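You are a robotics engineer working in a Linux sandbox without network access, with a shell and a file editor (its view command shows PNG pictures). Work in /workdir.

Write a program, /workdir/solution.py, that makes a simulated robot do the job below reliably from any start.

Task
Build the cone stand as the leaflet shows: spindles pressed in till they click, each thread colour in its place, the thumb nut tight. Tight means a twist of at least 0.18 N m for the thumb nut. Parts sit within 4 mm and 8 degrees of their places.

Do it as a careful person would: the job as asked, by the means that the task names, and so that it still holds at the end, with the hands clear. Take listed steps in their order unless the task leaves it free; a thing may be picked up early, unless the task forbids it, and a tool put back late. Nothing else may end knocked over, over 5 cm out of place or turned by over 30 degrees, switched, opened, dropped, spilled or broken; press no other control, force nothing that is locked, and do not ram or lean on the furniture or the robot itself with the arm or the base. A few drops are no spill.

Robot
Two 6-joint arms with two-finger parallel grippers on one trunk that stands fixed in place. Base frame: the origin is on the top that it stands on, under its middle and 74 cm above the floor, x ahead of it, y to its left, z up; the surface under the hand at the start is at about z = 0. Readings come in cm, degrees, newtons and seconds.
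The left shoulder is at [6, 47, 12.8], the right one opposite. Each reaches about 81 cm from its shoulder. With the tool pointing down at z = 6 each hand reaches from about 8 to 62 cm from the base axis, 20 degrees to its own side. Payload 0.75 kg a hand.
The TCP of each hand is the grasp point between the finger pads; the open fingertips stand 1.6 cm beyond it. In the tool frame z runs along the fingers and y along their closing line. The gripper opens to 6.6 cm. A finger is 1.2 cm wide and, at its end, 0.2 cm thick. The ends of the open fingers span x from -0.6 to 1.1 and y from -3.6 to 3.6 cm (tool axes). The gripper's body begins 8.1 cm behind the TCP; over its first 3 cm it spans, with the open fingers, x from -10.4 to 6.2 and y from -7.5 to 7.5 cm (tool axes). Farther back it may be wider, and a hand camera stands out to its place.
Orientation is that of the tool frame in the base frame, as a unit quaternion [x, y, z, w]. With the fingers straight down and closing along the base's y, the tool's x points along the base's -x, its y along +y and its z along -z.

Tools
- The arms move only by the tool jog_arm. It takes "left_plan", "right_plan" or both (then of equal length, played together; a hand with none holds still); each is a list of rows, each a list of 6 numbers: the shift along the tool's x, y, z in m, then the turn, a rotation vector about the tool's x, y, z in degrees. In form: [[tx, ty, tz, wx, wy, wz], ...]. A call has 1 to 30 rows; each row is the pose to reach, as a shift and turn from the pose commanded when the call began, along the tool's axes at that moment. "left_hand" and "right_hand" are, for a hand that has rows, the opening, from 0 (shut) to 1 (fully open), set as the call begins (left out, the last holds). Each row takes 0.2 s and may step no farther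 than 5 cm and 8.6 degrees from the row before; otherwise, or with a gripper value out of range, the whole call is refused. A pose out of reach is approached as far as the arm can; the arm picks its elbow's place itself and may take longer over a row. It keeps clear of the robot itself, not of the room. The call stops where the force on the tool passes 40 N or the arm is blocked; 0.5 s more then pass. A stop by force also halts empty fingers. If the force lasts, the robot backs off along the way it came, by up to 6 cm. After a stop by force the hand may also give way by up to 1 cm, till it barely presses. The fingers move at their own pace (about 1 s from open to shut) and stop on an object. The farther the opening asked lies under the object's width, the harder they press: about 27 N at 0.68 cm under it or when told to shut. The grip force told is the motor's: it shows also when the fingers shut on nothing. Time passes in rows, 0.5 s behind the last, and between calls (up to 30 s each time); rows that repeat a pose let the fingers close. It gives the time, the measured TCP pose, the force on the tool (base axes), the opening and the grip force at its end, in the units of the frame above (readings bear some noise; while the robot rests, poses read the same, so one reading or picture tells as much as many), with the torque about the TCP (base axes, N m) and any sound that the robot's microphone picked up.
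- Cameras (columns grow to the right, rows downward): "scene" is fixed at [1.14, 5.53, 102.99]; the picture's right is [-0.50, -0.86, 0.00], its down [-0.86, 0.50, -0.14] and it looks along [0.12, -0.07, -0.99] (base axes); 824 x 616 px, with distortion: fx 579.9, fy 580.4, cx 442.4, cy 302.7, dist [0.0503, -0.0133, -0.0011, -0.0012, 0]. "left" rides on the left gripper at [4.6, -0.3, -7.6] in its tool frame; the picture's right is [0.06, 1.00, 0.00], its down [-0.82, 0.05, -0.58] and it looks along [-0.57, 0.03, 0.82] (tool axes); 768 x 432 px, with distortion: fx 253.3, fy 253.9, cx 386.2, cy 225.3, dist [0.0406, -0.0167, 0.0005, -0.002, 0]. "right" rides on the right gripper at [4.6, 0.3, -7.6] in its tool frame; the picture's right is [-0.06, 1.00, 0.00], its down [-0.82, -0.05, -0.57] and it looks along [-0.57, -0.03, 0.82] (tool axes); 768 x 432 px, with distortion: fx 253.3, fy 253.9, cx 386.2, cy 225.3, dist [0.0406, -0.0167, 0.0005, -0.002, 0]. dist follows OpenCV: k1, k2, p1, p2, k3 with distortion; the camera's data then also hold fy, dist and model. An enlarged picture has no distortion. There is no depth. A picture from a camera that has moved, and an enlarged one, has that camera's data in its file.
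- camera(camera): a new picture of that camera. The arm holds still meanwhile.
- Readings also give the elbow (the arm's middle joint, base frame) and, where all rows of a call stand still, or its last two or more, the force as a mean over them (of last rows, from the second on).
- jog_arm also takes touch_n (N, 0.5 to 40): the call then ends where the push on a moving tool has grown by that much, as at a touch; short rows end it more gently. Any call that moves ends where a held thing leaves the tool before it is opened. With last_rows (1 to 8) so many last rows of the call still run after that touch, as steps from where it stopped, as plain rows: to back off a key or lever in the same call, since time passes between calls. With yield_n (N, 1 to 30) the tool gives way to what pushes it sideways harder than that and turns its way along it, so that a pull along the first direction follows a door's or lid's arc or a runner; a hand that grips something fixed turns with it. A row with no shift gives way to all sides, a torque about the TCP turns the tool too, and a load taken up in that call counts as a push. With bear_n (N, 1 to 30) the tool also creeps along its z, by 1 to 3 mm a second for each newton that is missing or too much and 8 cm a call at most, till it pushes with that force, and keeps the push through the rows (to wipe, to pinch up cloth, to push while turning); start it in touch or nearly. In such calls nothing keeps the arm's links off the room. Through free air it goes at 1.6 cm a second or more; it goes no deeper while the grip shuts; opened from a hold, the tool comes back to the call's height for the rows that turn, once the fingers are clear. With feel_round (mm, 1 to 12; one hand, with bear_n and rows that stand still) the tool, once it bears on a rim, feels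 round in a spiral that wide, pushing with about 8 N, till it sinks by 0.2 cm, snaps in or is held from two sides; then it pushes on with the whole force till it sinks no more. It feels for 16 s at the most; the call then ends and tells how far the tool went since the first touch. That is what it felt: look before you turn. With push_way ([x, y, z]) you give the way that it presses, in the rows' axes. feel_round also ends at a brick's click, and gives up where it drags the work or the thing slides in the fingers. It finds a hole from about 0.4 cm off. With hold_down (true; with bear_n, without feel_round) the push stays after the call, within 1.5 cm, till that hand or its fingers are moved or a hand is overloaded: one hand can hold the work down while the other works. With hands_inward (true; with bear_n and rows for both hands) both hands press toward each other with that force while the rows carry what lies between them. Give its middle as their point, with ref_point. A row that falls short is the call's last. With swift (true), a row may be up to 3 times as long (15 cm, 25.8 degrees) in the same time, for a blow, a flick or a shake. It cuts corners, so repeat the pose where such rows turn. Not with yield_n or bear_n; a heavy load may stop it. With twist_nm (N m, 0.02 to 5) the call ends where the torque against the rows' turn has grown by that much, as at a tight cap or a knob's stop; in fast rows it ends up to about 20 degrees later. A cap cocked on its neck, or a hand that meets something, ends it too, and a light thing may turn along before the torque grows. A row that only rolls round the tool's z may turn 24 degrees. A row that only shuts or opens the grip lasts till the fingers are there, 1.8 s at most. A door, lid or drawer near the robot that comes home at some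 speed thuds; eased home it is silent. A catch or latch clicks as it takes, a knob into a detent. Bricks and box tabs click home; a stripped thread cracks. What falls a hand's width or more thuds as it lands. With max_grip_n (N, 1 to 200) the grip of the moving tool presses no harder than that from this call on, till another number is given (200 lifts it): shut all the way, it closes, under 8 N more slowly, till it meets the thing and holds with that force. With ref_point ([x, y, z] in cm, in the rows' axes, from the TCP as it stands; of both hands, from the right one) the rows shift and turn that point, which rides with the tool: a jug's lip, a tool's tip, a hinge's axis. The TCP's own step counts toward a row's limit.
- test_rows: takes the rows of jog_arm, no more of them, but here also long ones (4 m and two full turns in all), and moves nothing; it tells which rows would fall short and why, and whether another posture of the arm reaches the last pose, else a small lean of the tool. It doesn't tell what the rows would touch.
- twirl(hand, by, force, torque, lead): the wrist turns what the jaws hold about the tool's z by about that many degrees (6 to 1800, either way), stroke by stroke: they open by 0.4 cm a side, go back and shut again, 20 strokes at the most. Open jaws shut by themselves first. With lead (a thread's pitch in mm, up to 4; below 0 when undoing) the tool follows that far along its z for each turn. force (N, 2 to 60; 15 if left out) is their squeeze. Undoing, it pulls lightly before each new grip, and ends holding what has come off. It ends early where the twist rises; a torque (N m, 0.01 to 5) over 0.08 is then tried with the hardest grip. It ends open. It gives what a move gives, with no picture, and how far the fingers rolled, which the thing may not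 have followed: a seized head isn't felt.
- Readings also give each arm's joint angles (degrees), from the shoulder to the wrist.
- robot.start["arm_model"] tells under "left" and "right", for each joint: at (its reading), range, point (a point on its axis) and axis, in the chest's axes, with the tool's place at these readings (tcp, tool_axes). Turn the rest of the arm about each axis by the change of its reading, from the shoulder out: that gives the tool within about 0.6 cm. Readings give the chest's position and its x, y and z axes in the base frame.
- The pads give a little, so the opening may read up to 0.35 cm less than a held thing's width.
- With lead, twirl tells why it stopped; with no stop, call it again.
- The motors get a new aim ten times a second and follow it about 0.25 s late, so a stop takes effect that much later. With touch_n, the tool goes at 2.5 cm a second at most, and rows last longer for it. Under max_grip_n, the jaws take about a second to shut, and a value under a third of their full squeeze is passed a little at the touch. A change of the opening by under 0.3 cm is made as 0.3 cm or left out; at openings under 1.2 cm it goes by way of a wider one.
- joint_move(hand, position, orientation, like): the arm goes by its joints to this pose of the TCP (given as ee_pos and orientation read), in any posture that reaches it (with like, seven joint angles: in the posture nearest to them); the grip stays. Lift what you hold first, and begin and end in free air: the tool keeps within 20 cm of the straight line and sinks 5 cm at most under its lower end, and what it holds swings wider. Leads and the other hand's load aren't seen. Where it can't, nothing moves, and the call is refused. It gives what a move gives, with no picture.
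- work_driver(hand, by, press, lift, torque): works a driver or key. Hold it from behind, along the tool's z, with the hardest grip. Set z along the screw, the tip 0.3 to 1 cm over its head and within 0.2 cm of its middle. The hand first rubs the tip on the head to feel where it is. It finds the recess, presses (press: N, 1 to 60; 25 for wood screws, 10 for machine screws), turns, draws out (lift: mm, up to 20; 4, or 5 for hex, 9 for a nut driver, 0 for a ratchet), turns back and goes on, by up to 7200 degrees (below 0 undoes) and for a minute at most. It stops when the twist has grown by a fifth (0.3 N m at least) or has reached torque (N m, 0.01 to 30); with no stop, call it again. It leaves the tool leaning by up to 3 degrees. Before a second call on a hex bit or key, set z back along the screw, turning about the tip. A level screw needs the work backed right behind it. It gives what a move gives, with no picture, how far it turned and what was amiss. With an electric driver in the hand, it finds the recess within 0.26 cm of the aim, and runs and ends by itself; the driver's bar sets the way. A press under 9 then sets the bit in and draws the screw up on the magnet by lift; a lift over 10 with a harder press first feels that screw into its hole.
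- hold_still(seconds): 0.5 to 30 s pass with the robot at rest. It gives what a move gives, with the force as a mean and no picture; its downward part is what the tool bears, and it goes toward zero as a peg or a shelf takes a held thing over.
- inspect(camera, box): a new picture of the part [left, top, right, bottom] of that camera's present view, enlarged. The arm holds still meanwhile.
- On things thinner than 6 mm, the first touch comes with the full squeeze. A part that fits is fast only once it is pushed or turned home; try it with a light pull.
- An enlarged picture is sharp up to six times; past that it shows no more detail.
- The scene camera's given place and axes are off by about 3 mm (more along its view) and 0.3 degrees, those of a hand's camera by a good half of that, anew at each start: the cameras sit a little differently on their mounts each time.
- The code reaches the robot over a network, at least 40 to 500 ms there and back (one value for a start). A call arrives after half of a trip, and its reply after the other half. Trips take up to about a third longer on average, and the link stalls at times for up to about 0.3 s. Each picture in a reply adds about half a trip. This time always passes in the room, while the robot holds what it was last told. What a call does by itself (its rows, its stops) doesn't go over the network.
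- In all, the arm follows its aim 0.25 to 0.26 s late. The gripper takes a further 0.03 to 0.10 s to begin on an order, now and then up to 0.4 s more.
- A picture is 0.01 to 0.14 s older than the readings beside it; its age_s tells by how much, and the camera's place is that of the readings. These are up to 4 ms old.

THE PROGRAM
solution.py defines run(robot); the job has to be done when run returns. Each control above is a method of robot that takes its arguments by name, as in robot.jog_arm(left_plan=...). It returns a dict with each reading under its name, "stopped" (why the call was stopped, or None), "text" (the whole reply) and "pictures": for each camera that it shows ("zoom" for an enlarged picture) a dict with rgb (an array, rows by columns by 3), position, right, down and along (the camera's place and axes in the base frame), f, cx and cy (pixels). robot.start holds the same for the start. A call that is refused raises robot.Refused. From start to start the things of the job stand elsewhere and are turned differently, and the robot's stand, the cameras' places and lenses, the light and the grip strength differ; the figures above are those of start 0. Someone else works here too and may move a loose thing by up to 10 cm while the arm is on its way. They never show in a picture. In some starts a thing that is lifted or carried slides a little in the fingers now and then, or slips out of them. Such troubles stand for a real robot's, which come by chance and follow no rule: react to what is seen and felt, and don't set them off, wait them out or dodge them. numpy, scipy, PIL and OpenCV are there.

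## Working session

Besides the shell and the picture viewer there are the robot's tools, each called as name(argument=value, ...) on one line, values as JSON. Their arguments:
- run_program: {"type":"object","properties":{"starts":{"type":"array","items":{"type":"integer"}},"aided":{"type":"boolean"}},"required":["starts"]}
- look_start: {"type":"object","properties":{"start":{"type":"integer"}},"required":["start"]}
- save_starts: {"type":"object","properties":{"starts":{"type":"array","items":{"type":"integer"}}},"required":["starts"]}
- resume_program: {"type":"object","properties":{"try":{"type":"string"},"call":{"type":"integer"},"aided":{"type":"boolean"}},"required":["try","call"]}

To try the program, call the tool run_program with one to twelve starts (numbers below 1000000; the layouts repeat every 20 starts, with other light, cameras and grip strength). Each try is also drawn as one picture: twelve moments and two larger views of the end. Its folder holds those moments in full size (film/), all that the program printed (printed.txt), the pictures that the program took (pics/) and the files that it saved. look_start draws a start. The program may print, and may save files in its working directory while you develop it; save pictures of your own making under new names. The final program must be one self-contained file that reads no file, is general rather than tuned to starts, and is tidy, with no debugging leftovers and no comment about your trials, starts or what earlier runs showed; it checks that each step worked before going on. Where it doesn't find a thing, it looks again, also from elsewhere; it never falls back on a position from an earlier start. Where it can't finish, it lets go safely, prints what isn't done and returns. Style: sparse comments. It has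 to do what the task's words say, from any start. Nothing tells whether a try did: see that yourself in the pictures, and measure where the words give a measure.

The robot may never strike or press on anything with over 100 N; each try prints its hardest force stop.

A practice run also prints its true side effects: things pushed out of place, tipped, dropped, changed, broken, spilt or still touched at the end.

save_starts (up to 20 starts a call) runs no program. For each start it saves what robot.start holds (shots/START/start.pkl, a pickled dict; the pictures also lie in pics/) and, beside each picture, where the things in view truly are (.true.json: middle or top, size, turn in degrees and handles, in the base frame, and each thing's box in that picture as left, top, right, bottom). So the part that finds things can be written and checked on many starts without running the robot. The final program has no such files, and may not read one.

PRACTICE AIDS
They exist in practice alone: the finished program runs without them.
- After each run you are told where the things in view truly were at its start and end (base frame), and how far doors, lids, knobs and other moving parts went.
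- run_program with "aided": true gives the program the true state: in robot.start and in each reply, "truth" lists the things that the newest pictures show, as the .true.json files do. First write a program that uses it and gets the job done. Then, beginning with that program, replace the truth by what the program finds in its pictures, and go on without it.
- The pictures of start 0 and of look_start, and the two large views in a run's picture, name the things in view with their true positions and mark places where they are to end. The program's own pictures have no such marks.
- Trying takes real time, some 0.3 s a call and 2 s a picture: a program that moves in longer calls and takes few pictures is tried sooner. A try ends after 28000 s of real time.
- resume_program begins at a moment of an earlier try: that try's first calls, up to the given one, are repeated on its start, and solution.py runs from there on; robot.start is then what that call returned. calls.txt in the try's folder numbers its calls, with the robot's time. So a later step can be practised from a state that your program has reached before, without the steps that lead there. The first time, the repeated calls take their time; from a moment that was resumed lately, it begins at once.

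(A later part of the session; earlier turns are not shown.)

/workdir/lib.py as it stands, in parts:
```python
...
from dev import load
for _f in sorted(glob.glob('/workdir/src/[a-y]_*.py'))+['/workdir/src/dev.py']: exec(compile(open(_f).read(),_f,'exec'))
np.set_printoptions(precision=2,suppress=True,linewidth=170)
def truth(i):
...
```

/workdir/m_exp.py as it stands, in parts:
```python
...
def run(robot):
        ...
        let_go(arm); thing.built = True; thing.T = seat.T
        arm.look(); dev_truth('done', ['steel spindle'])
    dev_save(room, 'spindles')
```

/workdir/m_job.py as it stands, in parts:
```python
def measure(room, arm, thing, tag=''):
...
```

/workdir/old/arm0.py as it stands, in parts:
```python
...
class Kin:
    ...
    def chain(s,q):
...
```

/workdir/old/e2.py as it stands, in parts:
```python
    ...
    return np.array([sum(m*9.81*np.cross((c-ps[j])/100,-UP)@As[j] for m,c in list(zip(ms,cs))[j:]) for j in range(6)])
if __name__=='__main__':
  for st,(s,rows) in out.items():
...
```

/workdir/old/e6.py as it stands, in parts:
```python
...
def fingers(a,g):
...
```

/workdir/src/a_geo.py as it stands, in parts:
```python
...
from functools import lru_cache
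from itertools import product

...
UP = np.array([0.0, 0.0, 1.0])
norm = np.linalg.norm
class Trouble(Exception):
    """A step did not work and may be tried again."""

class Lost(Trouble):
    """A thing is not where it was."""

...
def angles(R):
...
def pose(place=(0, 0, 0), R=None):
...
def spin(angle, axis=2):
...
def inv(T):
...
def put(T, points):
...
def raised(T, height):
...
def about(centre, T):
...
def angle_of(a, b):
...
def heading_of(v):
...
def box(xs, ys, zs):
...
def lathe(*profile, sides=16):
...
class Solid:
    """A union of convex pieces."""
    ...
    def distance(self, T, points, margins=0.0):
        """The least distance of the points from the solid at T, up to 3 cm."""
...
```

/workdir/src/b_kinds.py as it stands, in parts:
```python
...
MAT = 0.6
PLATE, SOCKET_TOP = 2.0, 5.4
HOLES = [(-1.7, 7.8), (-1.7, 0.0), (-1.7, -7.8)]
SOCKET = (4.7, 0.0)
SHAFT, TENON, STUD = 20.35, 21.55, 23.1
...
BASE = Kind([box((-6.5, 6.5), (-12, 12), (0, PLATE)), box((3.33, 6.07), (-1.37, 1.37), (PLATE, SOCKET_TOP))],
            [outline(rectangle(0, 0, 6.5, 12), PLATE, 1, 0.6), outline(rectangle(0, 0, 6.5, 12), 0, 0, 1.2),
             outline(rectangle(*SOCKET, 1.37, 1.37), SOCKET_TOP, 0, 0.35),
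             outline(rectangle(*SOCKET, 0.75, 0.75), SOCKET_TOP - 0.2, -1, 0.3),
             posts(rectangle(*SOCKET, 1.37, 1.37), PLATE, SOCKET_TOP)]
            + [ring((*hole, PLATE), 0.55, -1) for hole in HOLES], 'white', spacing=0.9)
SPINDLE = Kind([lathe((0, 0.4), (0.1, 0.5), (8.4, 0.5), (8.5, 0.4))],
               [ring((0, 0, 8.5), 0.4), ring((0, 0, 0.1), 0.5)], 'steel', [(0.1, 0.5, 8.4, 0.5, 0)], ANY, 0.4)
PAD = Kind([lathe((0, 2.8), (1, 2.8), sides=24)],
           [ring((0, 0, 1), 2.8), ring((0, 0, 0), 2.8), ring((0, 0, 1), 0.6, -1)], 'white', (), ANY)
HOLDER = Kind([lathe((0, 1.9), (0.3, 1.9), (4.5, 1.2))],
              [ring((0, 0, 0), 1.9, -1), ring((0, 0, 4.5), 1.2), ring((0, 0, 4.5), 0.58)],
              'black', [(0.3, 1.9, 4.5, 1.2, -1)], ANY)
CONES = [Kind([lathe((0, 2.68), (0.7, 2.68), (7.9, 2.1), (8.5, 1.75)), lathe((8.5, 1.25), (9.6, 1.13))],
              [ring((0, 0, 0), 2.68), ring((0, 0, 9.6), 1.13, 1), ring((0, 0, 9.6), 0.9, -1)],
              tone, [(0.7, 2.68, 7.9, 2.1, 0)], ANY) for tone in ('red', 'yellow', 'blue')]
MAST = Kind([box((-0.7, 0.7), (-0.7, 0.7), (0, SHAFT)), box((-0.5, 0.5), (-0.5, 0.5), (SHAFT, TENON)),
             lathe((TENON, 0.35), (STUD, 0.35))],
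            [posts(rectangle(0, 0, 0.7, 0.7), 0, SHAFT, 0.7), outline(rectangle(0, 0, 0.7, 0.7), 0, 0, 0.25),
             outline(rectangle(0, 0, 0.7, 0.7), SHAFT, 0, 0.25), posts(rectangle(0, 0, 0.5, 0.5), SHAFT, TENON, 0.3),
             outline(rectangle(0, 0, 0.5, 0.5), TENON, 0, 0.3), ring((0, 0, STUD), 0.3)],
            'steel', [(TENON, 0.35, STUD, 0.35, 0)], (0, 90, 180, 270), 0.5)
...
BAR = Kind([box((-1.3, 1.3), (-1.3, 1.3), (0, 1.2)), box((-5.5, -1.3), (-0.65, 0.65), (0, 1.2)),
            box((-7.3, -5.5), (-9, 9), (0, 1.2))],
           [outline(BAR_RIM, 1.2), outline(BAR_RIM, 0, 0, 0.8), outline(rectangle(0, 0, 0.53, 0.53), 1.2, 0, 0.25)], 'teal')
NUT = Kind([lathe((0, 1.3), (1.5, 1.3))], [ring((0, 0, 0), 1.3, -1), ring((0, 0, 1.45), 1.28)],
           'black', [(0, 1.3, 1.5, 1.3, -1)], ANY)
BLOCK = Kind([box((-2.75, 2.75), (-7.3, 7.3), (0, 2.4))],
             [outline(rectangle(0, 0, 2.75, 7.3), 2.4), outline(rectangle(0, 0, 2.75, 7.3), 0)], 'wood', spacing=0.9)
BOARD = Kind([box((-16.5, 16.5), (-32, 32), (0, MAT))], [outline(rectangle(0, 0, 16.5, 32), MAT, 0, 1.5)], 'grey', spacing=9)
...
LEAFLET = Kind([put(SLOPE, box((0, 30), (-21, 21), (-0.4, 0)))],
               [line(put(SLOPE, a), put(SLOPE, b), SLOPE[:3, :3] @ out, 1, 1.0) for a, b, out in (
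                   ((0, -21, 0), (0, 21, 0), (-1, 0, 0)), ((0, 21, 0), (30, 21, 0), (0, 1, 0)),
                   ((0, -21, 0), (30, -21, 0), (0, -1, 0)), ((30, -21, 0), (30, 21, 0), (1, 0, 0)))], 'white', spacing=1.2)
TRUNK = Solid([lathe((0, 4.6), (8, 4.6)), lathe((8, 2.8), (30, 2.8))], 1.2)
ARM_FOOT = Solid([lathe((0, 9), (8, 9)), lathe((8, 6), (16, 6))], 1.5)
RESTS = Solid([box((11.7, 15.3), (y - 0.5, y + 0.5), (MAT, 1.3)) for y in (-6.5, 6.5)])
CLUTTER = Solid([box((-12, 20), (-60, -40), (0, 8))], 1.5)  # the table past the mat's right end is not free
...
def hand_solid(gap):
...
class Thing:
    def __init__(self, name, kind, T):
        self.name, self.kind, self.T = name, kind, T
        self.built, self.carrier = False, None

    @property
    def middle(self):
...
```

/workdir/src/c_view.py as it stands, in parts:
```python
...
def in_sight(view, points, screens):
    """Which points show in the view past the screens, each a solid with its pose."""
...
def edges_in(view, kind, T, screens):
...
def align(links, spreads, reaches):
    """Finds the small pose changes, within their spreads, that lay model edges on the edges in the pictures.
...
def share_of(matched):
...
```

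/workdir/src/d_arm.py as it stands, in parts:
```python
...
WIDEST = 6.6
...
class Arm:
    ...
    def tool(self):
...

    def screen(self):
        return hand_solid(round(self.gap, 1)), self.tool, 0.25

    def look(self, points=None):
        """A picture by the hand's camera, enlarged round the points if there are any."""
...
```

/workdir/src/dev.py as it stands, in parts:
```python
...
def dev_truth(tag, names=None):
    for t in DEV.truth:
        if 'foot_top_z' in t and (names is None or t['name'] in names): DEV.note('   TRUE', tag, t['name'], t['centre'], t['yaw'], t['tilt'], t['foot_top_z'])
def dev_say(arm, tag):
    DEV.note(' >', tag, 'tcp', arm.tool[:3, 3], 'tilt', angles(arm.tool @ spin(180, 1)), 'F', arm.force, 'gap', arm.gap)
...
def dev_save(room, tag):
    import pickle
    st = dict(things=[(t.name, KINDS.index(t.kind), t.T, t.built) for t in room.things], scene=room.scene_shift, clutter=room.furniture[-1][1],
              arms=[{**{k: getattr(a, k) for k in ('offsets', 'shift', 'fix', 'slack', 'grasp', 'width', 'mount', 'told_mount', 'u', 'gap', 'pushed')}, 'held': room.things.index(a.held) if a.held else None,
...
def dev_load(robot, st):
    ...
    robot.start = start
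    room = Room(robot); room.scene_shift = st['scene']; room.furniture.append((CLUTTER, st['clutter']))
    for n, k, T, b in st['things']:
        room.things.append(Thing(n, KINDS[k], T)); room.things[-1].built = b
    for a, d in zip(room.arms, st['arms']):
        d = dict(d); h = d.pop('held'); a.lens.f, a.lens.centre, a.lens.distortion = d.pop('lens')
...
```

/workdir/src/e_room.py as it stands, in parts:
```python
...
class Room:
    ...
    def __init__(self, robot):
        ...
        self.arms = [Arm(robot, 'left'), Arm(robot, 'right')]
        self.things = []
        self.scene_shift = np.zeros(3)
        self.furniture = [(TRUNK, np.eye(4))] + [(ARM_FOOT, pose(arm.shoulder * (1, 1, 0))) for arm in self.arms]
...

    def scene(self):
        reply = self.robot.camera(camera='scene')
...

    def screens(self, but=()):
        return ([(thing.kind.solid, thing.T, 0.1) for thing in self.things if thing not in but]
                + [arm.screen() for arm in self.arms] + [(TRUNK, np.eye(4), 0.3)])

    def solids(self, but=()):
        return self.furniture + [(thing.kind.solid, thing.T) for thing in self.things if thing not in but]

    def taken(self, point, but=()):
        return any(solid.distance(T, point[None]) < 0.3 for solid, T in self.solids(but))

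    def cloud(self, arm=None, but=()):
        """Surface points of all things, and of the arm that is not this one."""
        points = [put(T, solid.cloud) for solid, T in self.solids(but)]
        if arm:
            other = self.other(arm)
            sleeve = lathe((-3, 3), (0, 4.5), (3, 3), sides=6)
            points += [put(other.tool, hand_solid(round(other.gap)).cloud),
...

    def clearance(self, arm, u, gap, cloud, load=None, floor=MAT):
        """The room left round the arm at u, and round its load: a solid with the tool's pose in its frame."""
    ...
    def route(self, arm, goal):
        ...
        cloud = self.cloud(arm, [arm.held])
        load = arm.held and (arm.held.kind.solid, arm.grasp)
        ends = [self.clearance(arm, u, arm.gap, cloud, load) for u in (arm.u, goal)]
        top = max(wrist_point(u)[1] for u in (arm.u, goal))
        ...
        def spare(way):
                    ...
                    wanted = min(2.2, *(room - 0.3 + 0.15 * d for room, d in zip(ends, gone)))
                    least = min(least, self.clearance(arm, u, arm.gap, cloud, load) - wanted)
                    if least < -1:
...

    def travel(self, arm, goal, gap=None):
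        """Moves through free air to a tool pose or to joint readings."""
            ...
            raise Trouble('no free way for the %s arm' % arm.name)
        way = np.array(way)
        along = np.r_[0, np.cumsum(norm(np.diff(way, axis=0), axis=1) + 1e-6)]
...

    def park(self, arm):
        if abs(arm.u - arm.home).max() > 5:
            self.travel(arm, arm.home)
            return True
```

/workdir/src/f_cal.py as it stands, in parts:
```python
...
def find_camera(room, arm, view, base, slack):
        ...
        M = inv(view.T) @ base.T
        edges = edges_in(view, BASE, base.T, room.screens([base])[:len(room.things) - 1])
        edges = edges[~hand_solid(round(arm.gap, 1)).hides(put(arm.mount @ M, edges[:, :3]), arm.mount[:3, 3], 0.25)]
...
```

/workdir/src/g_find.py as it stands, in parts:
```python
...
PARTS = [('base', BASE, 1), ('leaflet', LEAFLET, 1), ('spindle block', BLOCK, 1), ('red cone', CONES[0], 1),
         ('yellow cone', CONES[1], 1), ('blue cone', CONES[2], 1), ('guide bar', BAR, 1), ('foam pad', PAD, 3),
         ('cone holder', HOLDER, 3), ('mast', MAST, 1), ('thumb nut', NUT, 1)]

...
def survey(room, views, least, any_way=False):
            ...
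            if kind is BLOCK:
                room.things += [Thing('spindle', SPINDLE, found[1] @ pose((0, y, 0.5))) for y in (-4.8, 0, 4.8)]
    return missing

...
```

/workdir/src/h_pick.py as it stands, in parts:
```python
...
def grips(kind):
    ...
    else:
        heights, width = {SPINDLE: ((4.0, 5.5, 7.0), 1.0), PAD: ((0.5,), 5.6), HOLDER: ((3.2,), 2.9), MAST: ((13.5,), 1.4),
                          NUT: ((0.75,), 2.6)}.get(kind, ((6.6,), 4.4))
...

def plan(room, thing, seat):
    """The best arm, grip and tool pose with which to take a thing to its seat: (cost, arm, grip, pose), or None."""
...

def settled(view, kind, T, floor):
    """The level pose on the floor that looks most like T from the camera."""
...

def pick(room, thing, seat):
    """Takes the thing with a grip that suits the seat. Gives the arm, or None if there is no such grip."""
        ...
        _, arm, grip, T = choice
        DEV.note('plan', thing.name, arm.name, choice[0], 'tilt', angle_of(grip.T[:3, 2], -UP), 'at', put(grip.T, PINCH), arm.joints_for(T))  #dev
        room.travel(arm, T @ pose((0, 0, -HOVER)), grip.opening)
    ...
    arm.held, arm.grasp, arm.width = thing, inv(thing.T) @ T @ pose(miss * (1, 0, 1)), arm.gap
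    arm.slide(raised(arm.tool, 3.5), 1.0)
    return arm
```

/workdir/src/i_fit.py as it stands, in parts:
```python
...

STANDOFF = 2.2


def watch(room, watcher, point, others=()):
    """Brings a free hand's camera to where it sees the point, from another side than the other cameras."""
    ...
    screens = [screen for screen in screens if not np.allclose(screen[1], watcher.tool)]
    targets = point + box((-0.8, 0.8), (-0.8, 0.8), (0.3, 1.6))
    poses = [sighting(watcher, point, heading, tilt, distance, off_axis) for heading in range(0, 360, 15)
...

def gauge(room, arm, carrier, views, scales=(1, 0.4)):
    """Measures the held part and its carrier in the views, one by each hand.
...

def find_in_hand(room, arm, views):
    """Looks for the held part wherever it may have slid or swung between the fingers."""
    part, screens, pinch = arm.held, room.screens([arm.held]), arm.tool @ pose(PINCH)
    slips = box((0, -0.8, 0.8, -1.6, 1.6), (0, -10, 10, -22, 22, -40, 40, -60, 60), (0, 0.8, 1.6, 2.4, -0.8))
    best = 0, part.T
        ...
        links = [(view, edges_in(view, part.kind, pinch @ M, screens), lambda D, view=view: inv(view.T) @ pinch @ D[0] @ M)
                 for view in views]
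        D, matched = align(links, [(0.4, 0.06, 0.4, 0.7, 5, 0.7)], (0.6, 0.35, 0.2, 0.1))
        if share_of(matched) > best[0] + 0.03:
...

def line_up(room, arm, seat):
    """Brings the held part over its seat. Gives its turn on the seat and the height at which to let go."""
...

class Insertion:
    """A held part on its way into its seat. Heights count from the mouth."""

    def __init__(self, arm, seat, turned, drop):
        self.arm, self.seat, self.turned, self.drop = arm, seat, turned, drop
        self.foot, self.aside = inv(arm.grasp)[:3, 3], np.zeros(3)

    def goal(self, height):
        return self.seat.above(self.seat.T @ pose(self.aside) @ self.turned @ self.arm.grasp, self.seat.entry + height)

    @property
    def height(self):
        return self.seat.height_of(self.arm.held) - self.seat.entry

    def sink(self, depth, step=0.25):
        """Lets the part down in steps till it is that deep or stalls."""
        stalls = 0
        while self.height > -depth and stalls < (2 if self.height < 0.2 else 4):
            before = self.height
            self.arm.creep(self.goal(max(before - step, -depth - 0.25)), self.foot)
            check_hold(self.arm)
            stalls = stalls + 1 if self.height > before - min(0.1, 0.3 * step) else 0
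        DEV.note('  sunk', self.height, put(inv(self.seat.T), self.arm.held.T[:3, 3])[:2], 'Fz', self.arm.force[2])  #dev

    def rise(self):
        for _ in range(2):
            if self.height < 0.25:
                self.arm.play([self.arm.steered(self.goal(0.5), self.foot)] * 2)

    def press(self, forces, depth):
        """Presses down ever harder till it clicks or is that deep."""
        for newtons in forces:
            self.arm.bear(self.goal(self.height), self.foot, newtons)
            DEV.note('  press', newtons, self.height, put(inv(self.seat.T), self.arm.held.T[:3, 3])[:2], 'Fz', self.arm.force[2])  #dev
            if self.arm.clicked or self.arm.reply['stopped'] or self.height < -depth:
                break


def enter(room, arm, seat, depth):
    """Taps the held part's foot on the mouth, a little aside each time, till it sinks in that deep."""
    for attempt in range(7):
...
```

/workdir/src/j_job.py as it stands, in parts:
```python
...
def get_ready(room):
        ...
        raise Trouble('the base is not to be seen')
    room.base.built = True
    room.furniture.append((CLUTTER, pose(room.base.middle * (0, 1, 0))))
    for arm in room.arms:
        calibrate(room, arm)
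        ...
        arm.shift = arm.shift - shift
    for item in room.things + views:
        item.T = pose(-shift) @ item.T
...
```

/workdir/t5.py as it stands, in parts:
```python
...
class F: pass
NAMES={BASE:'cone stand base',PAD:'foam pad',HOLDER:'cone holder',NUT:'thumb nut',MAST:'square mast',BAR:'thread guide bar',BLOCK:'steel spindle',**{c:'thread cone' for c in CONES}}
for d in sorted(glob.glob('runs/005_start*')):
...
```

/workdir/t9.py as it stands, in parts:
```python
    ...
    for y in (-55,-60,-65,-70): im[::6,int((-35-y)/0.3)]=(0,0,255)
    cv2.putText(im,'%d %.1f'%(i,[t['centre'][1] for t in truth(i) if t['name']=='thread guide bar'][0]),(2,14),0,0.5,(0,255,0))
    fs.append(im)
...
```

```bash
cd /workdir; python3 - <<'E'
def sub(f,a,b,n=1):
    s=open(f).read(); assert a in s,(f,a); open(f,'w').write(s.replace(a,b,n))
def cut(f,a,b,new):
    s=open(f).read(); i=s.index(a); j=s.index(b,i) if b else len(s); open(f,'w').write(s[:i]+new+s[j:])
sub('src/b_kinds.py','''        self.built, self.carrier = False, None
''','''        self.carrier = None
''')
sub('src/b_kinds.py','''RESTS = Solid''','''LIMB = Solid([lathe((0, 3.5), (31, 3.5), sides=6)], 30)
RESTS = Solid''')
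cut('src/d_arm.py','    def screen(self):','    def look(','''    def screens(self):
        upper = pose(self.shoulder) @ spin(self.u[0]) @ spin(self.u[1] + ELBOW_BEND, 1)
        lower = upper @ pose(UPPER_ARM * UP) @ spin(self.u[2] - ELBOW_BEND, 1)
        return [(hand_solid(round(self.gap, 1)), self.tool, 0.25), (LIMB, upper, 0), (LIMB, lower, 0)]

    def cloud(self):
        sleeve = lathe((-3, 3), (0, 4.5), (3, 3), sides=6)
        return np.vstack([put(self.tool, hand_solid(round(self.gap)).cloud), (self.bones(self.u)[:, None] + sleeve).reshape(-1, 3)])

    @property
    def load(self):
        return self.held and (self.held.kind.solid, self.grasp)

''')
sub('src/e_room.py','''        self.things = []
''','''        self.things, self.mat = [], None
''')
sub('src/e_room.py','''    def scene(self):''','''    def riders(self, carrier):
        return [thing for thing in self.things if thing.carrier is carrier]

    def loose(self, kind):
        return [thing for thing in self.all(kind) if thing.carrier is not self.base]

    def move(self, thing, T):
        change = T @ inv(thing.T)
        for each in [thing] + self.riders(thing):
            each.T = change @ each.T

    def scene(self):''')
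cut('src/e_room.py','    def screens(self','    def taken','''    def screens(self, but=()):
        return ([(thing.kind.solid, thing.T, 0.1) for thing in self.things if thing not in but]
                + [screen for arm in self.arms if arm not in but for screen in arm.screens()] + [(TRUNK, np.eye(4), 0.3)])

    def solids(self, but=()):
        return (self.furniture + ([(RESTS, self.mat.T), (CLUTTER, self.mat.T)] if self.mat else [])
                + [(thing.kind.solid, thing.T) for thing in self.things if thing not in but])

''')
sub('src/e_room.py','''        return any(solid.distance(T, point[None]) < 0.3 for solid, T in self.solids(but))''','''        return any(solid.distance(T, point[None]) < 0.3 for solid, T in self.solids(but) if solid not in (RESTS, CLUTTER))''')
cut('src/e_room.py','        points = [put(T, solid.cloud)','    def clearance','''        points = [put(T, solid.cloud) for solid, T in self.solids(but)]
        return np.vstack(points + [self.other(arm).cloud()] if arm else points)

''')
sub('src/e_room.py','''        load = arm.held and (arm.held.kind.solid, arm.grasp)
        ends = [self.clearance(arm, u, arm.gap, cloud, load) for''','''        ends = [self.clearance(arm, u, arm.gap, cloud, arm.load) for''')
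sub('src/e_room.py','self.clearance(arm, u, arm.gap, cloud, load) - wanted','self.clearance(arm, u, arm.gap, cloud, arm.load) - wanted')
cut('src/e_room.py','    def travel','        way = np.array(way)','''    def travel(self, arm, goal, gap=None, alone=False):
        """Moves through free air to a tool pose or to joint readings. An idle arm in the way is parked first."""
        if np.shape(goal) == (4, 4):
            if norm(goal[:3, 3] - arm.tool[:3, 3]) > 8:
                arm.fix = np.eye(4)
            goal = arm.joints_for(goal)
        other = self.other(arm)
        alone = alone or other.held or other.pushed is not None
        if not alone and self.clearance(arm, goal, WIDEST, other.cloud(), arm.load, -9) < 2:
            self.park(other, True)
        way = self.route(arm, goal)
        if way is None and not alone and self.park(other, True):
            way = self.route(arm, goal)
        if way is None:
            raise Trouble('no free way for the %s arm' % arm.name)
''')
sub('src/e_room.py','''    def park(self, arm):
        if abs(arm.u - arm.home).max() > 5:
            self.travel(arm, arm.home)''','''    def park(self, arm, alone=False):
        if abs(arm.u - arm.home).max() > 5:
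            self.travel(arm, arm.home, alone=alone)''')
sub('src/f_cal.py','room.screens([base])[:len(room.things) - 1]','room.screens([base, arm])')
sub('src/g_find.py','''('cone holder', HOLDER, 3), ('mast', MAST, 1), ('thumb nut', NUT, 1)]''','''('cone holder', HOLDER, 3), ('mast', MAST, 1), ('thumb nut', NUT, 1)]''')
sub('src/g_find.py','''                room.things += [Thing('spindle', SPINDLE, found[1] @ pose((0, y, 0.5))) for y in (-4.8, 0, 4.8)]
''','''                block = room.things[-1]
                room.things += [Thing('spindle', SPINDLE, block.T @ pose((0, y, 0.5)), block) for y in (-4.8, 0, 4.8)]
''')
sub('src/b_kinds.py','''    def __init__(self, name, kind, T):
        self.name, self.kind, self.T = name, kind, T
        self.carrier = None
''','''    def __init__(self, name, kind, T, carrier=None):
        self.name, self.kind, self.T, self.carrier = name, kind, T, carrier
''')
s=open('src/g_find.py').read().rstrip('\n')+'''


def refresh(room, view):
    """Follows the loose things that have been moved, as far as the view shows them."""
    held = [arm.held for arm in room.arms]
    for thing in room.things:
        if thing.carrier or thing in held or thing.kind is LEAFLET:
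            continue
        screens, own = room.screens([thing]), [thing] + room.riders(thing)
        if in_sight(view, put(thing.T, thing.kind.fixed[:, :3]), screens).mean() < 0.5:
            continue
        if refine(view, thing.kind, thing.T, screens, reaches=(0.6, 0.4, 0.25))[1] > 0.5:
            continue
        turns = [0] if thing.kind.round and thing.T[2, 2] > 0.9 else range(-30, 31, 6)
        found = spot(room, view, thing.kind, [about(thing.middle, spin(a)) @ thing.T for a in turns], 12, own, 0.7)
        DEV.note('refresh', thing.name, found and found[0], found and (found[1] - thing.T)[:3, 3])  #dev
        if found and norm(put(found[1], thing.kind.solid.middle) - thing.middle) > 1:
            room.move(thing, found[1])


def looks_round(room):
    """Pictures of the table: by the scene camera with the arms out of the way, then by the free hands' cameras."""
    for arm in room.arms:
        room.park(arm)
    yield room.scene()
    for arm in room.arms:
        if not arm.held:
            yield from overview(room, arm)
            room.park(arm)


def look_again(room, thing):
    """Finds a thing that has been moved or has fallen."""
    kind, own = thing.kind, [thing] + room.riders(thing)
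    for view in looks_round(room):
        refresh(room, view)
        searches = [([thing.T], 2)] + [(stances(kind, room.mat.middle, any_way), 42) for any_way in (False, True)]
        for poses, radius in searches:
            found = spot(room, view, kind, poses, radius, own, 0.68)
            DEV.note('again', thing.name, radius, len(poses), DEV.cands, found and put(found[1], kind.solid.middle))  #dev
            if found:
                if radius > 2:
                    thing.carrier = None
                return room.move(thing, found[1])


'''
open('src/g_find.py','w').write(s)

cut('src/h_pick.py','def plan(','def settled','''def plan(room, things, seat, limit=np.inf):
    """The best thing, arm, grip and tool pose with which to take one of the things to the seat, or None."""
    clouds = {thing: room.cloud(but=[thing]) for thing in things}
    choices = []
    for arm, grip in product(room.arms, grips(things[0].kind)):
        places = by_strain(arm, place_poses(things[0].kind, seat, grip.T))
        for thing in things if places else ():
            picks = by_strain(arm, pick_poses(thing, grip))
            if picks:
                choices.append((grip.cost + picks[0][0] + places[0][0], thing, arm, grip, picks))
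    best = None
    for bound, thing, arm, grip, picks in sorted(choices, key=lambda choice: choice[0]):
        if bound >= limit:
            break
        cost, T = easiest(room, arm, picks, grip.opening, clouds[thing], floor_under(thing), limit - grip.cost)
        if T is not None:
            cost += grip.cost
            more, at, _ = placing(room, arm, thing.kind, seat, grip.T, min(grip.width + 1, WIDEST), clouds[thing], limit - cost)
            if at is not None:
                limit, best = cost + more, (thing, arm, grip, T)
    DEV.cost = limit  #dev
    return best


def free_places(room, thing):
    """Seats on the mat with room for the thing, the nearest first."""
    kind, cloud = thing.kind, room.cloud(but=[thing])
    cloud = cloud[cloud[:, 2] < 10]
    fallen = kind in (SPINDLE, MAST)
    turns = range(0, 360, 30) if fallen or not kind.round else [0]
    places = [resting(kind, place, yaw, fallen) for place in box(range(-12, 13, 4), range(-28, 29, 4), (0,)) for yaw in turns]
    for T in sorted(places, key=lambda T: norm((put(room.mat.T @ T, kind.solid.middle) - thing.middle)[:2])):
        if (abs(put(T, kind.solid.corners)[:, :2]) < BOARD.solid.high[:2] - 1).all():
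            if kind.solid.distance(room.mat.T @ T, cloud) > 1.5 and not room.taken(put(room.mat.T @ T, kind.solid.middle), [thing]):
                yield Seat(room.mat, T, 0)


def stopover(room, thing, seat):
    """A place to which the thing can be taken, and from which on to its seat."""
    for limit in (6, 10, 20):
        for place in free_places(room, thing):
            here, thing.T = thing.T, place.T
            onward = plan(room, [thing], seat, limit)
            thing.T = here
            if onward and plan(room, [thing], place, limit):
                return place
    raise Trouble('the %s is out of reach' % thing.name)


''')
cut('src/h_pick.py','def pick(','        DEV.note(\'plan\'','''def pick(room, things, seat):
    """Takes one of the things with a grip that suits the seat. Gives the arm, or None if there is no such grip."""
    for _ in range(4):
        choice = plan(room, things, seat, 20)
        if not choice:
            return None
        thing, arm, grip, T = choice
''')
sub('src/h_pick.py',"arm.name, choice[0], 'tilt'","arm.name, DEV.cost, 'tilt'")
sub('src/h_pick.py','''    arm.slide(raised(arm.tool, 3.5), 1.0)
''','''    thing.carrier = None
    arm.slide(raised(arm.tool, 3.5), 1.0)
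''')
sub('src/h_pick.py','MAST: ((13.5,), 1.4)','MAST: ((13.5, 12, 15), 1.4)')

cut('src/i_fit.py','def watch(','    targets =','''def watch(room, watcher, point, others):
    """Brings a free hand's camera to where it sees the point, from another side than the others."""
    cloud, screens = room.cloud(watcher), room.screens([room.other(watcher).held, watcher])
''')
cut('src/i_fit.py','def gauge(','def find_in_hand','''def gauge(room, views, marks, scales=(1, 0.4)):
    """Measures the base, the marks on it and a held part in the views, given by arm.

    Gives the share of the edges that matched for each of these things.
    """
    base, arms = room.base, list(views)
    holder = arms[0] if arms[0].held else None
    things = [base] + [mark for mark in marks if mark is not base] + [arms[0].held] * bool(holder)
    spreads = [PLAY.get(thing.kind, PLAY[None]) for thing in things] + [(0.25, 0.25, 0.2, 0.5, 0.5, 0.5)] * len(arms)
    if holder:
        spreads[len(things) - 1] = 0.25, 0.06, 0.25, 0.7, 3, 0.7
    for scale in scales:
        tools, in_hand = [arm.tool for arm in arms], holder and inv(holder.grasp)

        def placed(D, i):
            if holder and things[i] is holder.held:
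                return tools[0] @ D[len(things)] @ about(PINCH, D[i]) @ in_hand
            T = about(things[i].T[:3, 3], D[i]) @ things[i].T
            return about(base.T[:3, 3], D[0]) @ T if i else T

        def camera(D, k):
            return tools[k] @ D[len(things) + k] @ arms[k].mount

        def link(i, k):
            view, thing = views[arms[k]], things[i]
            return view, edges_in(view, thing.kind, thing.T, room.screens([thing])), lambda D: inv(camera(D, k)) @ placed(D, i)

        links = [link(i, k) for i in range(len(things)) for k in range(len(arms))]
        D, matched = align(links, scale * np.array(spreads), scale * np.array([0.6, 0.45, 0.3, 0.22]))
        if scale < 1: DEV.shot('gauge ' + things[-1].name)  #dev
        DEV.note('  gauge', *[x for t, d in zip(things + arms, D) for x in (t.name[-4:], np.r_[d[:3, 3], angles(d)])], ' '.join('%d/%d' % (m.sum(), len(m)) for m in matched))  #dev
        poses = [placed(D, i) for i in range(len(things))]
        room.move(base, poses[0])
        for thing, T in zip(things, poses):
            thing.T = T
        for k, arm in enumerate(arms):
            views[arm].T, arm.fix = camera(D, k), arm.fix @ D[len(things) + k]
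        if holder:
            holder.grasp = inv(holder.held.T) @ holder.tool
    return {thing: share_of(matched[i * len(arms):(i + 1) * len(arms)]) for i, thing in enumerate(things)}


''')
sub('src/i_fit.py','STANDOFF = 2.2\n','''STANDOFF = 2.2
PLAY = {BASE: (0.1, 0.1, 0.005, 0.01, 0.01, 0.3), SPINDLE: (0.03, 0.03, 0.05, 1.5, 1.5, 0.01),
        MAST: (0.03, 0.03, 0.1, 0.8, 0.8, 1.5), BAR: (0.3, 0.3, 0.3, 1.5, 1.5, 3), None: (0.15, 0.15, 0.3, 1.5, 1.5, 0.01)}
''')
sub('src/i_fit.py','''                 for view in views]
        D, matched''','''                 for view in views.values()]
        D, matched''')
sub('src/i_fit.py','(0, -10, 10, -22, 22, -40, 40, -60, 60)','(0, -6, 6, -13, 13, -24, 24, -40, 40, -60, 60)')
cut('src/i_fit.py','def line_up(','class Insertion','''def measure(room, arm, seat, watched, marks=()):
    """Measures a seat and the part at it, with the hand's camera and, if that is watching, the other hand's."""
    mouth = put(seat.T, seat.entry * UP)
    near = mouth + box((-6, 6), (-6, 6), (-3, 6))
    views = {arm: arm.look()}
    if watched:
        views[room.other(arm)] = room.other(arm).look(np.vstack([near, room.base.corners]) if mouth[2] < 15 else near)
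    marks = [seat.carrier, *marks]
    shares = gauge(room, views, marks)
    if max(shares[room.base], shares[seat.carrier]) < 0.4:
        raise Lost(room.base)
    if arm.held and shares[arm.held] < 0.6:
        find_in_hand(room, arm, views)
        shares = gauge(room, views, marks, (0.4,))
    return shares


def line_up(room, arm, seat, anew):
    """Brings the held part over its seat, where the other hand watches it, if anew from a new side."""
    part, watcher = arm.held, room.other(arm)
    for _ in range(4):
        _, T, drop = placing(room, arm, part.kind, seat, arm.grasp, min(arm.width + 1, WIDEST), room.cloud(but=[part]))
        if T is None:
            raise Unfit('the %s cannot be fitted as it is held' % part.name)
        turned = inv(seat.T) @ T @ inv(arm.grasp)
        room.travel(arm, seat.above(T, seat.entry + STANDOFF))
        check_hold(arm)
        mouth = put(seat.T, seat.entry * UP)
        watched = watch(room, watcher, mouth, [put(each.tool, each.mount[:3, 3]) - mouth for each in [arm] + [watcher] * anew])
        shares = measure(room, arm, seat, watched)
        off = inv(seat.above(seat.T @ turned @ arm.grasp, seat.entry + STANDOFF)) @ arm.tool
        DEV.note('lined', part.name, np.array(list(shares.values())), off[:3, 3], angles(off), 'release', drop)  #dev
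        anew = shares[part] < 0.45
        if not anew and norm(off[:3, 3]) < 1.6 and norm(angles(off)) < 5:
            return Insertion(room, arm, seat, turned, drop, watched)
    raise Unfit('the %s does not show over its place' % part.name)


''')
cut('src/i_fit.py','class Insertion',None,'''class Insertion:
    """A held part on its way into its seat. Heights count from the mouth that it is to pass."""

    def __init__(self, room, arm, seat, turned, drop, watched):
        self.room, self.arm, self.part, self.seat = room, arm, arm.held, seat
        self.turned, self.drop, self.watched = turned, drop, watched
        self.mouth, self.aside = seat.entry, np.eye(4)

    def goal(self, height):
        return self.seat.above(self.seat.T @ self.aside @ self.turned @ self.arm.grasp, self.mouth + height)

    @property
    def foot(self):
        return inv(self.arm.grasp)[:3, 3]

    @property
    def height(self):
        return self.seat.height_of(self.part) - self.mouth

    def sink(self, depth, step=0.25):
        """Lets the part down in steps till it is that deep or stalls."""
        stalls = 0
        while self.height > -depth and stalls < (2 if self.height < 0.2 else 4):
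            before = self.height
            self.arm.creep(self.goal(max(before - step, -depth - 0.25)), self.foot)
            check_hold(self.arm)
            stalls = stalls + 1 if self.height > before - max(0.1, 0.25 * min(step, before + depth)) else 0
        DEV.note('  sunk', self.height, put(inv(self.seat.T), self.part.T[:3, 3])[:2], 'Fz', self.arm.force[2])  #dev

    def tap(self, depth, asides):
        """Taps the foot on the mouth at each of the asides till it sinks in that deep; whether it did."""
        for self.aside in asides:
            self.sink(depth + 0.2)
            if self.height < -depth:
                self.aside = np.eye(4)
                return True
            for _ in range(2):
                if self.height < 0.25:
                    self.arm.play([self.arm.steered(self.goal(0.5), self.foot)] * 2)
        return False

    def is_in(self):
        """Whether the cameras see the part in the mouth, and not just pushed aside in the fingers."""
        share = measure(self.room, self.arm, self.seat, self.watched)[self.part]
        off = inv(self.seat.T) @ self.part.T
        DEV.note('  is in', share, self.height, off[:2, 3], angle_of(off[:3, 2], UP))  #dev
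        return self.height < -0.15 and norm(off[:2, 3]) < 0.6 and angle_of(off[:3, 2], UP) < 12

    def press(self, forces, depth):
        """Presses down ever harder till it clicks or is that deep."""
        for newtons in forces:
            self.arm.bear(self.goal(self.height), self.foot, newtons)
            DEV.note('  press', newtons, self.height, put(inv(self.seat.T), self.part.T[:3, 3])[:2], 'Fz', self.arm.force[2])  #dev
            if self.arm.clicked or self.arm.reply['stopped'] or self.height < -depth:
                break

    def finish(self):
        """Lets go of the part, and checks that it sits in its place."""
        room, part, seat = self.room, self.part, self.seat
        let_go(self.arm)
        part.T, part.carrier = seat.T, room.base
        share = measure(room, self.arm, seat, self.watched, [part])[part]
        off = inv(seat.T) @ part.T
        DEV.note('SEATED', part.name, share, off[:3, 3], angles(off)); dev_near(part)  #dev
        if share < 0.45 or abs(off[2, 3]) > 0.35:
            part.carrier = None
            raise Lost(part)


def dither(first, count, spread):
    return [pose(put(spin(137 * k), (spread * (k > first), 0, 0))) for k in range(first, first + count)]


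def enter(room, arm, seat, depth):
    """Leads the held part through the mouth of its seat."""
    for attempt in range(7):
        insertion = line_up(room, arm, seat, attempt % 2)
        arm.slide(insertion.goal(0.8), 0.6)
        if insertion.tap(depth, dither(3 * attempt, 3, 0.06 + 0.02 * attempt)) and insertion.is_in():
            return insertion
        arm.slide(raised(arm.tool, STANDOFF - max(insertion.height, -1)), 0.8)
    raise Unfit('the %s does not go in' % arm.held.name)


def let_go(arm, back=4):
    arm.held = None
    arm.relax()
    arm.jaws(min(arm.width + 1.1, WIDEST))
    arm.slide(arm.tool @ pose((0, 0, -back)), 1.0)


def set_down(room, arm, places):
    """Puts the held part on the first of the places that the arm can take it to."""
    part, cloud = arm.held, room.cloud(but=[arm.held])
    for place in places:
        _, T, _ = placing(room, arm, part.kind, place, arm.grasp, min(arm.width + 1.1, WIDEST), cloud, 12)
        if T is not None:
            break
    else:
        raise Trouble('there is no place for the %s' % part.name)
    room.travel(arm, raised(T, 3))
    check_hold(arm)
    insertion = Insertion(room, arm, place, inv(place.T) @ T @ inv(arm.grasp), 0, False)
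    insertion.sink(-0.6, 0.8)
    insertion.sink(0.4)
    let_go(arm)
    part.T = place.T @ insertion.turned


''')
sub('src/a_geo.py','class Lost','''class Unfit(Trouble):
    """A part has to be put down and taken anew."""


class Lost''')
sub('src/j_job.py','''    room.base.built = True
    room.furniture.append((CLUTTER, pose(room.base.middle * (0, 1, 0))))
''','''    places = scan(views[0], BOARD, [pose(room.base.middle * (1, 1, 0))], 18, 0.8)
    room.mat = Thing('mat', BOARD, places[0][1] if places else pose(room.base.middle * (1, 1, 0)))
''')
sub('src/j_job.py','room.things + views','room.things + views + [room.mat]')
s=open('src/j_job.py').read()+'''

def fetch(room, kind, seat):
    """Takes a part of that kind, by way of a stopover on the mat if no grip suits both its place and its seat."""
    for _ in range(3):
        refresh(room, room.scene())
        arm = pick(room, room.loose(kind), seat)
        if arm:
            return arm
        thing = room.loose(kind)[0]
        place = stopover(room, thing, seat)
        DEV.note('stopover', thing.name, put(place.T, kind.solid.middle), heading_of(place.T[:3, 0]))  #dev
        arm = pick(room, [thing], place)
        if arm:
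            set_down(room, arm, chain([place], free_places(room, thing)))
    raise Trouble('no grip suits the %s' % thing.name)


def fit(room, kind, seat, how):
    """Fits a part of that kind, and tries again after a mishap."""
    trouble = None
    for _ in range(7):
        try:
            holders = [arm for arm in room.arms if arm.held]
            if trouble:
                recover(room, trouble)
                holders = [arm for arm in holders if arm.held]
            return how(room, holders[0] if holders else fetch(room, kind, seat), seat)
        except Trouble as error:
            DEV.note('TROUBLE', repr(error), 'call', DEV.calls); dev_truth('trouble', [getattr(error, 'thing', room.base).name])  #dev
            trouble = error
    raise trouble


def recover(room, trouble):
    for arm in room.arms:
        arm.relax()
        check_hold(arm)
    if isinstance(trouble, Lost):
        return look_again(room, trouble.thing)
    for arm in sorted(room.arms, key=lambda arm: bool(arm.held)):
        if not arm.held:
            room.park(arm)
        elif isinstance(trouble, Unfit):
            set_down(room, arm, free_places(room, arm.held))


def press_in(room, arm, seat):
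    arm.clicked = False
    insertion = enter(room, arm, seat, 0.22)
    insertion.press((6, 11, 16, 20), 1.6)
    DEV.note('CLICK', arm.clicked)  #dev
    insertion.finish()


def slide_on(room, arm, seat):
    insertion = enter(room, arm, seat, 0.7)
    insertion.sink(seat.entry - insertion.drop, 1.2)
    insertion.finish()


def seat_bar(room, arm, seat):
    insertion = enter(room, arm, seat, 0.5)
    insertion.mouth = TENON - SHAFT
    asides = [aside @ spin(a) for aside, a in zip(dither(0, 12, 0.08), cycle((0, 2, -2)))]
    if insertion.tap(0.4, asides):
        insertion.sink(insertion.mouth)
    insertion.finish()


def on_spindle(room, hole, height):
    """The seat on the hole's spindle at that height over the base's foot."""
    spindle = min(room.all(SPINDLE), key=lambda thing: norm(thing.T[:3, 3] - put(room.base.T, (*hole, 0))))
    return Seat(spindle, pose((0, 0, height - SPINDLE_FOOT)), SPINDLE_FOOT + 8.5 - height, (0.3, 1.2, 2.2))


def steps(room):
    """The leaflet's steps: what each is called, the kind of part, its seat and the way to fit it."""
    base, mast = room.base, room.all(MAST)[0]
    for hole in sorted(HOLES, key=lambda hole: put(base.T, (*hole, 0))[1]):
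        yield 'spindle', SPINDLE, Seat(base, pose((*hole, SPINDLE_FOOT)), PLATE - SPINDLE_FOOT), press_in
    for name, kinds, height in (('foam pad', [PAD] * 3, PLATE), ('cone holder', [HOLDER] * 3, PLATE + 1), ('cone', CONES, PLATE + 1)):
        for k in (1, 0, 2):
            yield name, kinds[k], on_spindle(room, HOLES[k], height), slide_on
    yield 'mast', MAST, Seat(base, pose((*SOCKET, MAST_FOOT)), SOCKET_TOP - MAST_FOOT), slide_on
    yield 'guide bar', BAR, Seat(mast, pose(SHAFT * UP), STUD - SHAFT), seat_bar
    yield 'thumb nut', NUT, Seat(mast, pose(TENON * UP), STUD - TENON), screw_on
'''
open('src/j_job.py','w').write(s)
sub('src/a_geo.py','import product','import chain, cycle, product')
sub('src/b_kinds.py','PLATE, SOCKET_TOP = 2.0, 5.4','PLATE, SOCKET_TOP, SPINDLE_FOOT, MAST_FOOT = 2.0, 5.4, 0.8, 1.5')
# dev
sub('src/dev.py',"t.T, t.built) for t in room.things], scene=room.scene_shift, clutter=room.furniture[-1][1],","t.T, room.things.index(t.carrier) if t.carrier else None) for t in room.things], scene=room.scene_shift, mat=room.mat.T,")
sub('src/dev.py',"room.furniture.append((CLUTTER, st['clutter']))","room.mat = Thing('mat', BOARD, st['mat'])")
sub('src/dev.py',"""    for n, k, T, b in st['things']:
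        room.things.append(Thing(n, KINDS[k], T)); room.things[-1].built = b
""","""    room.things = [Thing(n, KINDS[k], T) for n, k, T, b in st['things']]
    for t, (n, k, T, b) in zip(room.things, st['things']): t.carrier = None if b is None else room.things[b]
""")
sub('src/dev.py',"def dev_say","""def dev_near(part):
    for t in DEV.truth:
        if 'foot_top_z' in t and t['name'].split()[-1] == part.name.split()[-1] and norm(np.array(t['centre'][:2]) - part.middle[:2]) < 5: DEV.note('   TRUE', t['name'], t['centre'], t['yaw'], t['tilt'], t['foot_top_z'])
def dev_say""")
sub('src/dev.py',"if 'foot_top_z' in t and (names is None or t['name'] in names)","if 'foot_top_z' in t and (names is None or t['name'].split()[-1] in [n.split()[-1] for n in names])")
E
cat > t6.py <<'E'
from lib import *
import lib,os,sys
class F: pass
def screw_on(): pass
lib.screw_on=screw_on
def true_room(st):
    f=F(); f.start=pickle.load(open(f'/workdir/shots/{st}/start.pkl','rb')); room=Room(f)
    for a in room.arms: a.u=a.home
    tr=truth(st); k=0
    for t in tr:
        n,c=t['name'],t['centre']
        K={'cone stand base':BASE,'foam pad':PAD,'cone holder':HOLDER,'thread cone':CONES[k%3],'steel spindle':SPINDLE,'thumb nut':NUT,'square mast':MAST,'thread guide bar':BAR}.get(n)
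        if K is None: continue
        k+=n=='thread cone'; R=np.eye(4)
        if K is BASE: R=spin(t['yaw']+90)
        if K is BAR: R=spin(t['yaw']+90)
        if K is MAST: R=spin(90,0)
        room.things.append(Thing(n,K,pose(c)@R@pose(-K.solid.middle)))
    sp=np.mean([t.T[:3,3] for t in room.all(SPINDLE)],0); room.things.append(Thing('block',BLOCK,pose(sp-.5*UP)))
    m=room.all(MAST)[0].middle; room.things.append(Thing('leaf',LEAFLET,pose((m[0]+5,m[1]-2,0))))
    room.mat=Thing('mat',BOARD,pose((m[0]-13.5,m[1]-.4,0)))
    return room
if __name__=='__main__':
  for st in map(int,sys.argv[1:]):
    room=true_room(st); base=room.base; o=''; t0=time.time(); os.chdir('/tmp/w')
    for name,K,seat,how in steps(room):
        c=plan(room,room.loose(K),seat,20)
        t=c[0] if c else room.loose(K)[0]
        if not c:
            t1=time.time()
            try:
                p=stopover(room,t,seat); o+=' via(%.0f %.0f %.0f;%.1f %.0fs)'%(*put(p.place,K.solid.middle)[:2],heading_of(p.T[:3,0]),DEV.cost,time.time()-t1); t.T=p.T; c=plan(room,[t],seat,20)
            except Trouble: pass
        if K in (MAST,BAR,NUT) or not c or DEV.cost>5: o+=' %s:%s%.0f:%.1f'%(name[-4:],c[1].name[0],angle_of(c[2].T[:3,2],-UP),DEV.cost) if c else ' %s--'%name
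        t.T=seat.T; t.carrier=base
    print(st,'%.0fs'%(time.time()-t0),o,flush=True); os.chdir('/workdir')
E
mkdir -p /tmp/w; (OMP_NUM_THREADS=1 timeout 550 python3 t6.py 0 1 2 3 4 5 6 7 8 9 > /tmp/a.txt 2>&1 & OMP_NUM_THREADS=1 timeout 550 python3 t6.py 10 11 12 13 14 15 16 17 18 19 > /tmp/b.txt 2>&1; wait); cat /tmp/a.txt /tmp/b.txt
```

```text
0 31s  mast:r50:5.3 guide bar--  nut:l28:3.2
1 8s  mast:r50:5.4  bar:r10:3.5  nut:l50:4.9
2 29s  mast:r50:5.4 guide bar--  nut:l28:3.0
3 9s  mast:r50:5.3 via(-8 -16 0;1.0 0s)  bar:l35:2.2  nut:l42:4.6
4 9s  mast:r50:5.3 via(-8 -16 0;1.3 0s)  bar:l28:1.8  nut:l35:3.6
5 29s  mast:r50:5.3 guide bar--  nut:l28:2.6
6 33s  mast:r50:5.4 guide bar--  nut:l35:3.3
7 29s  mast:r50:5.4 guide bar--  nut:l35:3.3
8 30s  mast:r50:5.4 guide bar--  nut:l35:3.5
9 32s  mast:r50:5.4 guide bar--  nut:l35:3.3
10 9s  mast:r50:5.2 via(-8 -16 0;1.1 0s)  bar:l35:2.2  nut:l42:4.1
11 29s  mast:r50:5.4 guide bar--  nut:l28:2.8
12 8s  mast:r60:5.3 via(-8 -16 0;1.2 0s)  bar:l28:2.1  nut:l35:4.0
13 30s  mast:r50:5.4 guide bar--  nut:l35:3.5
14 8s  mast:r60:5.3  bar:l28:5.7  nut:l28:2.7
15 29s  mast:r50:5.3 guide bar--  nut:l20:2.5
16 33s  mast:r50:5.4 guide bar--  nut:l35:3.3
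17 25s  mast--  bar:l28:2.2  nut:l20:2.1
18 31s  lder:r64:8.8 mast:r50:5.4 guide bar--  nut:l35:3.4
19 23s  mast--  bar:r10:5.9  nut:l42:4.4
```

```bash
cd /workdir; cat > t16.py <<'E'
from t6 import *
os.chdir('/tmp/w')
def upto(st,kind):
    os.chdir('/workdir'); room=true_room(st); os.chdir('/tmp/w')
    for name,K,seat,how in steps(room):
        if K is kind: return room,seat
        t=room.loose(K)[0]; t.T=seat.T; t.carrier=room.base
if __name__=='__main__':
 for st,K in ((0,BAR),(6,BAR),(13,BAR),(17,MAST),(19,MAST)):
    room,seat=upto(st,K); t=room.loose(K)[0]; cloud=room.cloud(but=[t]); print('==',st,t.middle,room.base.middle)
    P=[];Q=[]
    for arm,g in product(room.arms,grips(K)):
        tag='%s %s h%.0f t%.0f'%(arm.name[0],put(g.T,PINCH).round(1),heading_of(g.T[:3,1])-90,angle_of(g.T[:3,2],-UP)*np.sign(g.T[2,0]*-1+1e-9))
        for L,opts,op,fl in ((P,by_strain(arm,pick_poses(t,g)),g.opening,floor_under(t)),(Q,by_strain(arm,place_poses(K,seat,g.T)),g.width+1,.4)):
            for s,poses in opts: L.append((min(room.clearance(arm,arm.joints_for(T),op,cloud,floor=fl) for T in poses),s,tag))
    for nm,L in (('pick',P),('place',Q)):
        L.sort(key=lambda x:(-min(x[0],.3),x[1])); print(nm,sum(x[0]>=.3 for x in L),'; '.join('%s c%.1f s%.1f'%(c,a,b) for a,b,c in L[:7]))
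E
python3 t16.py
```

```text
== 0 [11.7 -1.3  1.2] [25.7 -1.6  3.3]
pick 0 r [-3.5  0.   1.1] h0 t20 c-0.7 s1.4; l [-6.4 -2.8  1.2] h90 t57 c-1.0 s4.6; r [-6.4  2.8  1.2] h-90 t57 c-1.0 s4.8; l [-6.4 -2.8  1.2] h90 t50 c-1.3 s4.4; r [-6.4  2.8  1.2] h-90 t50 c-1.3 s4.7; r [0.  0.  1.2] h0 t35 c-1.4 s1.3; l [0.  0.  1.2] h0 t35 c-1.4 s1.5
place 53 r [-6.4 -2.8  1.1] h90 t20 c3.0 s0.1; r [-6.4  2.8  1.2] h90 t28 c3.0 s0.1; l [-6.4  2.8  1.2] h-90 t28 c3.0 s0.1; r [-6.4 -2.8  1.2] h90 t28 c3.0 s0.1; l [-6.4 -2.8  1.2] h-90 t35 c3.0 s0.1; r [-6.4  2.8  1.2] h90 t35 c3.0 s0.1; l [-6.4  2.8  1.2] h-90 t35 c3.0 s0.1
== 6 [12.2 -2.2  1.2] [26.2 -2.2  3.3]
pick 0 r [0.  0.  1.2] h0 t28 c0.1 s1.6; r [-3.5  0.   1.1] h0 t20 c-0.7 s1.3; r [-6.4  2.8  1.2] h-90 t57 c-1.0 s4.5; l [-6.4 -2.8  1.2] h90 t57 c-1.0 s4.7; l [-6.4 -2.8  1.2] h90 t50 c-1.3 s4.6; r [-6.4  2.8  1.2] h-90 t50 c-1.3 s4.3; r [-6.4  2.8  1.1] h-90 t64 c-1.3 s4.8
place 56 r [-6.4 -2.8  1.1] h90 t20 c3.0 s0.1; r [-6.4  2.8  1.2] h90 t28 c3.0 s0.1; l [-6.4  2.8  1.2] h-90 t28 c3.0 s0.1; r [-6.4 -2.8  1.2] h90 t28 c3.0 s0.1; l [-6.4 -2.8  1.2] h-90 t35 c3.0 s0.1; r [-6.4  2.8  1.2] h90 t35 c3.0 s0.1; l [-6.4  2.8  1.2] h-90 t35 c3.0 s0.1
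== 13 [12.2 -2.2  1.2] [26.2 -2.2  3.3]
pick 0 r [0.  0.  1.2] h0 t28 c0.1 s1.6; r [-3.5  0.   1.1] h0 t20 c-0.7 s1.3; r [-6.4  2.8  1.2] h-90 t57 c-1.0 s4.5; l [-6.4 -2.8  1.2] h90 t57 c-1.0 s4.6; l [-6.4 -2.8  1.2] h90 t50 c-1.3 s4.5; r [-6.4  2.8  1.2] h-90 t50 c-1.3 s4.3; r [-6.4  2.8  1.1] h-90 t64 c-1.3 s4.8
place 56 r [-6.4 -2.8  1.1] h90 t20 c3.0 s0.1; r [-6.4  2.8  1.2] h90 t28 c3.0 s0.1; l [-6.4  2.8  1.2] h-90 t28 c3.0 s0.1; r [-6.4 -2.8  1.2] h90 t28 c3.0 s0.1; l [-6.4 -2.8  1.2] h-90 t35 c3.0 s0.1; r [-6.4  2.8  1.2] h90 t35 c3.0 s0.1; l [-6.4  2.8  1.2] h-90 t35 c3.0 s0.1
== 17 [42.7  3.2  2. ] [33.7  2.6  3.3]
pick 0 r [ 0.  0. 15.] h0 t-30 c-1.4 s1.9; r [ 0.  0. 12.] h0 t70 c-1.5 s2.1; r [ 0.  0. 12.] h0 t-60 c-1.7 s0.3; r [ 0.  0. 15.] h0 t42 c-1.8 s1.0; r [ 0.  0. 12.] h0 t64 c-1.9 s1.3; r [ 0.  0. 15.] h0 t-40 c-2.1 s1.2; r [ 0.  0. 12.] h0 t57 c-2.1 s1.1
place 63 r [ 0.  0. 15.] h0 t28 c3.0 s0.1; l [ 0.  0. 15.] h0 t20 c3.0 s0.1; r [ 0.  0. 15.] h0 t35 c3.0 s0.2; r [ 0.   0.  13.5] h0 t35 c3.0 s0.2; l [ 0.  0. 15.] h0 t28 c3.0 s0.2; r [ 0.  0. 12.] h0 t35 c3.0 s0.2; r [ 0.  0. 15.] h0 t42 c3.0 s0.3
== 19 [42.7 -1.8  2. ] [33.2 -2.7  3.3]
pick 0 r [ 0.  0. 15.] h0 t70 c0.2 s1.1; r [ 0.  0. 15.] h0 t64 c0.2 s1.1; r [ 0.  0. 15.] h0 t-60 c0.1 s0.4; r [ 0.  0. 15.] h0 t57 c0.1 s1.0; r [ 0.  0. 15.] h0 t-50 c0.1 s0.8; r [ 0.  0. 15.] h0 t50 c0.1 s0.9; r [ 0.   0.  13.5] h0 t-50 c0.0 s0.8
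place 84 r [ 0.  0. 15.] h0 t28 c3.0 s0.2; r [ 0.  0. 15.] h0 t35 c3.0 s0.3; l [ 0.  0. 12.] h0 t35 c3.0 s0.3; r [ 0.   0.  13.5] h0 t35 c3.0 s0.3; r [ 0.  0. 12.] h0 t35 c3.0 s0.3; l [ 0.  0. 15.] h0 t42 c3.0 s0.4; l [ 0.   0.  13.5] h0 t42 c3.0 s0.4
```

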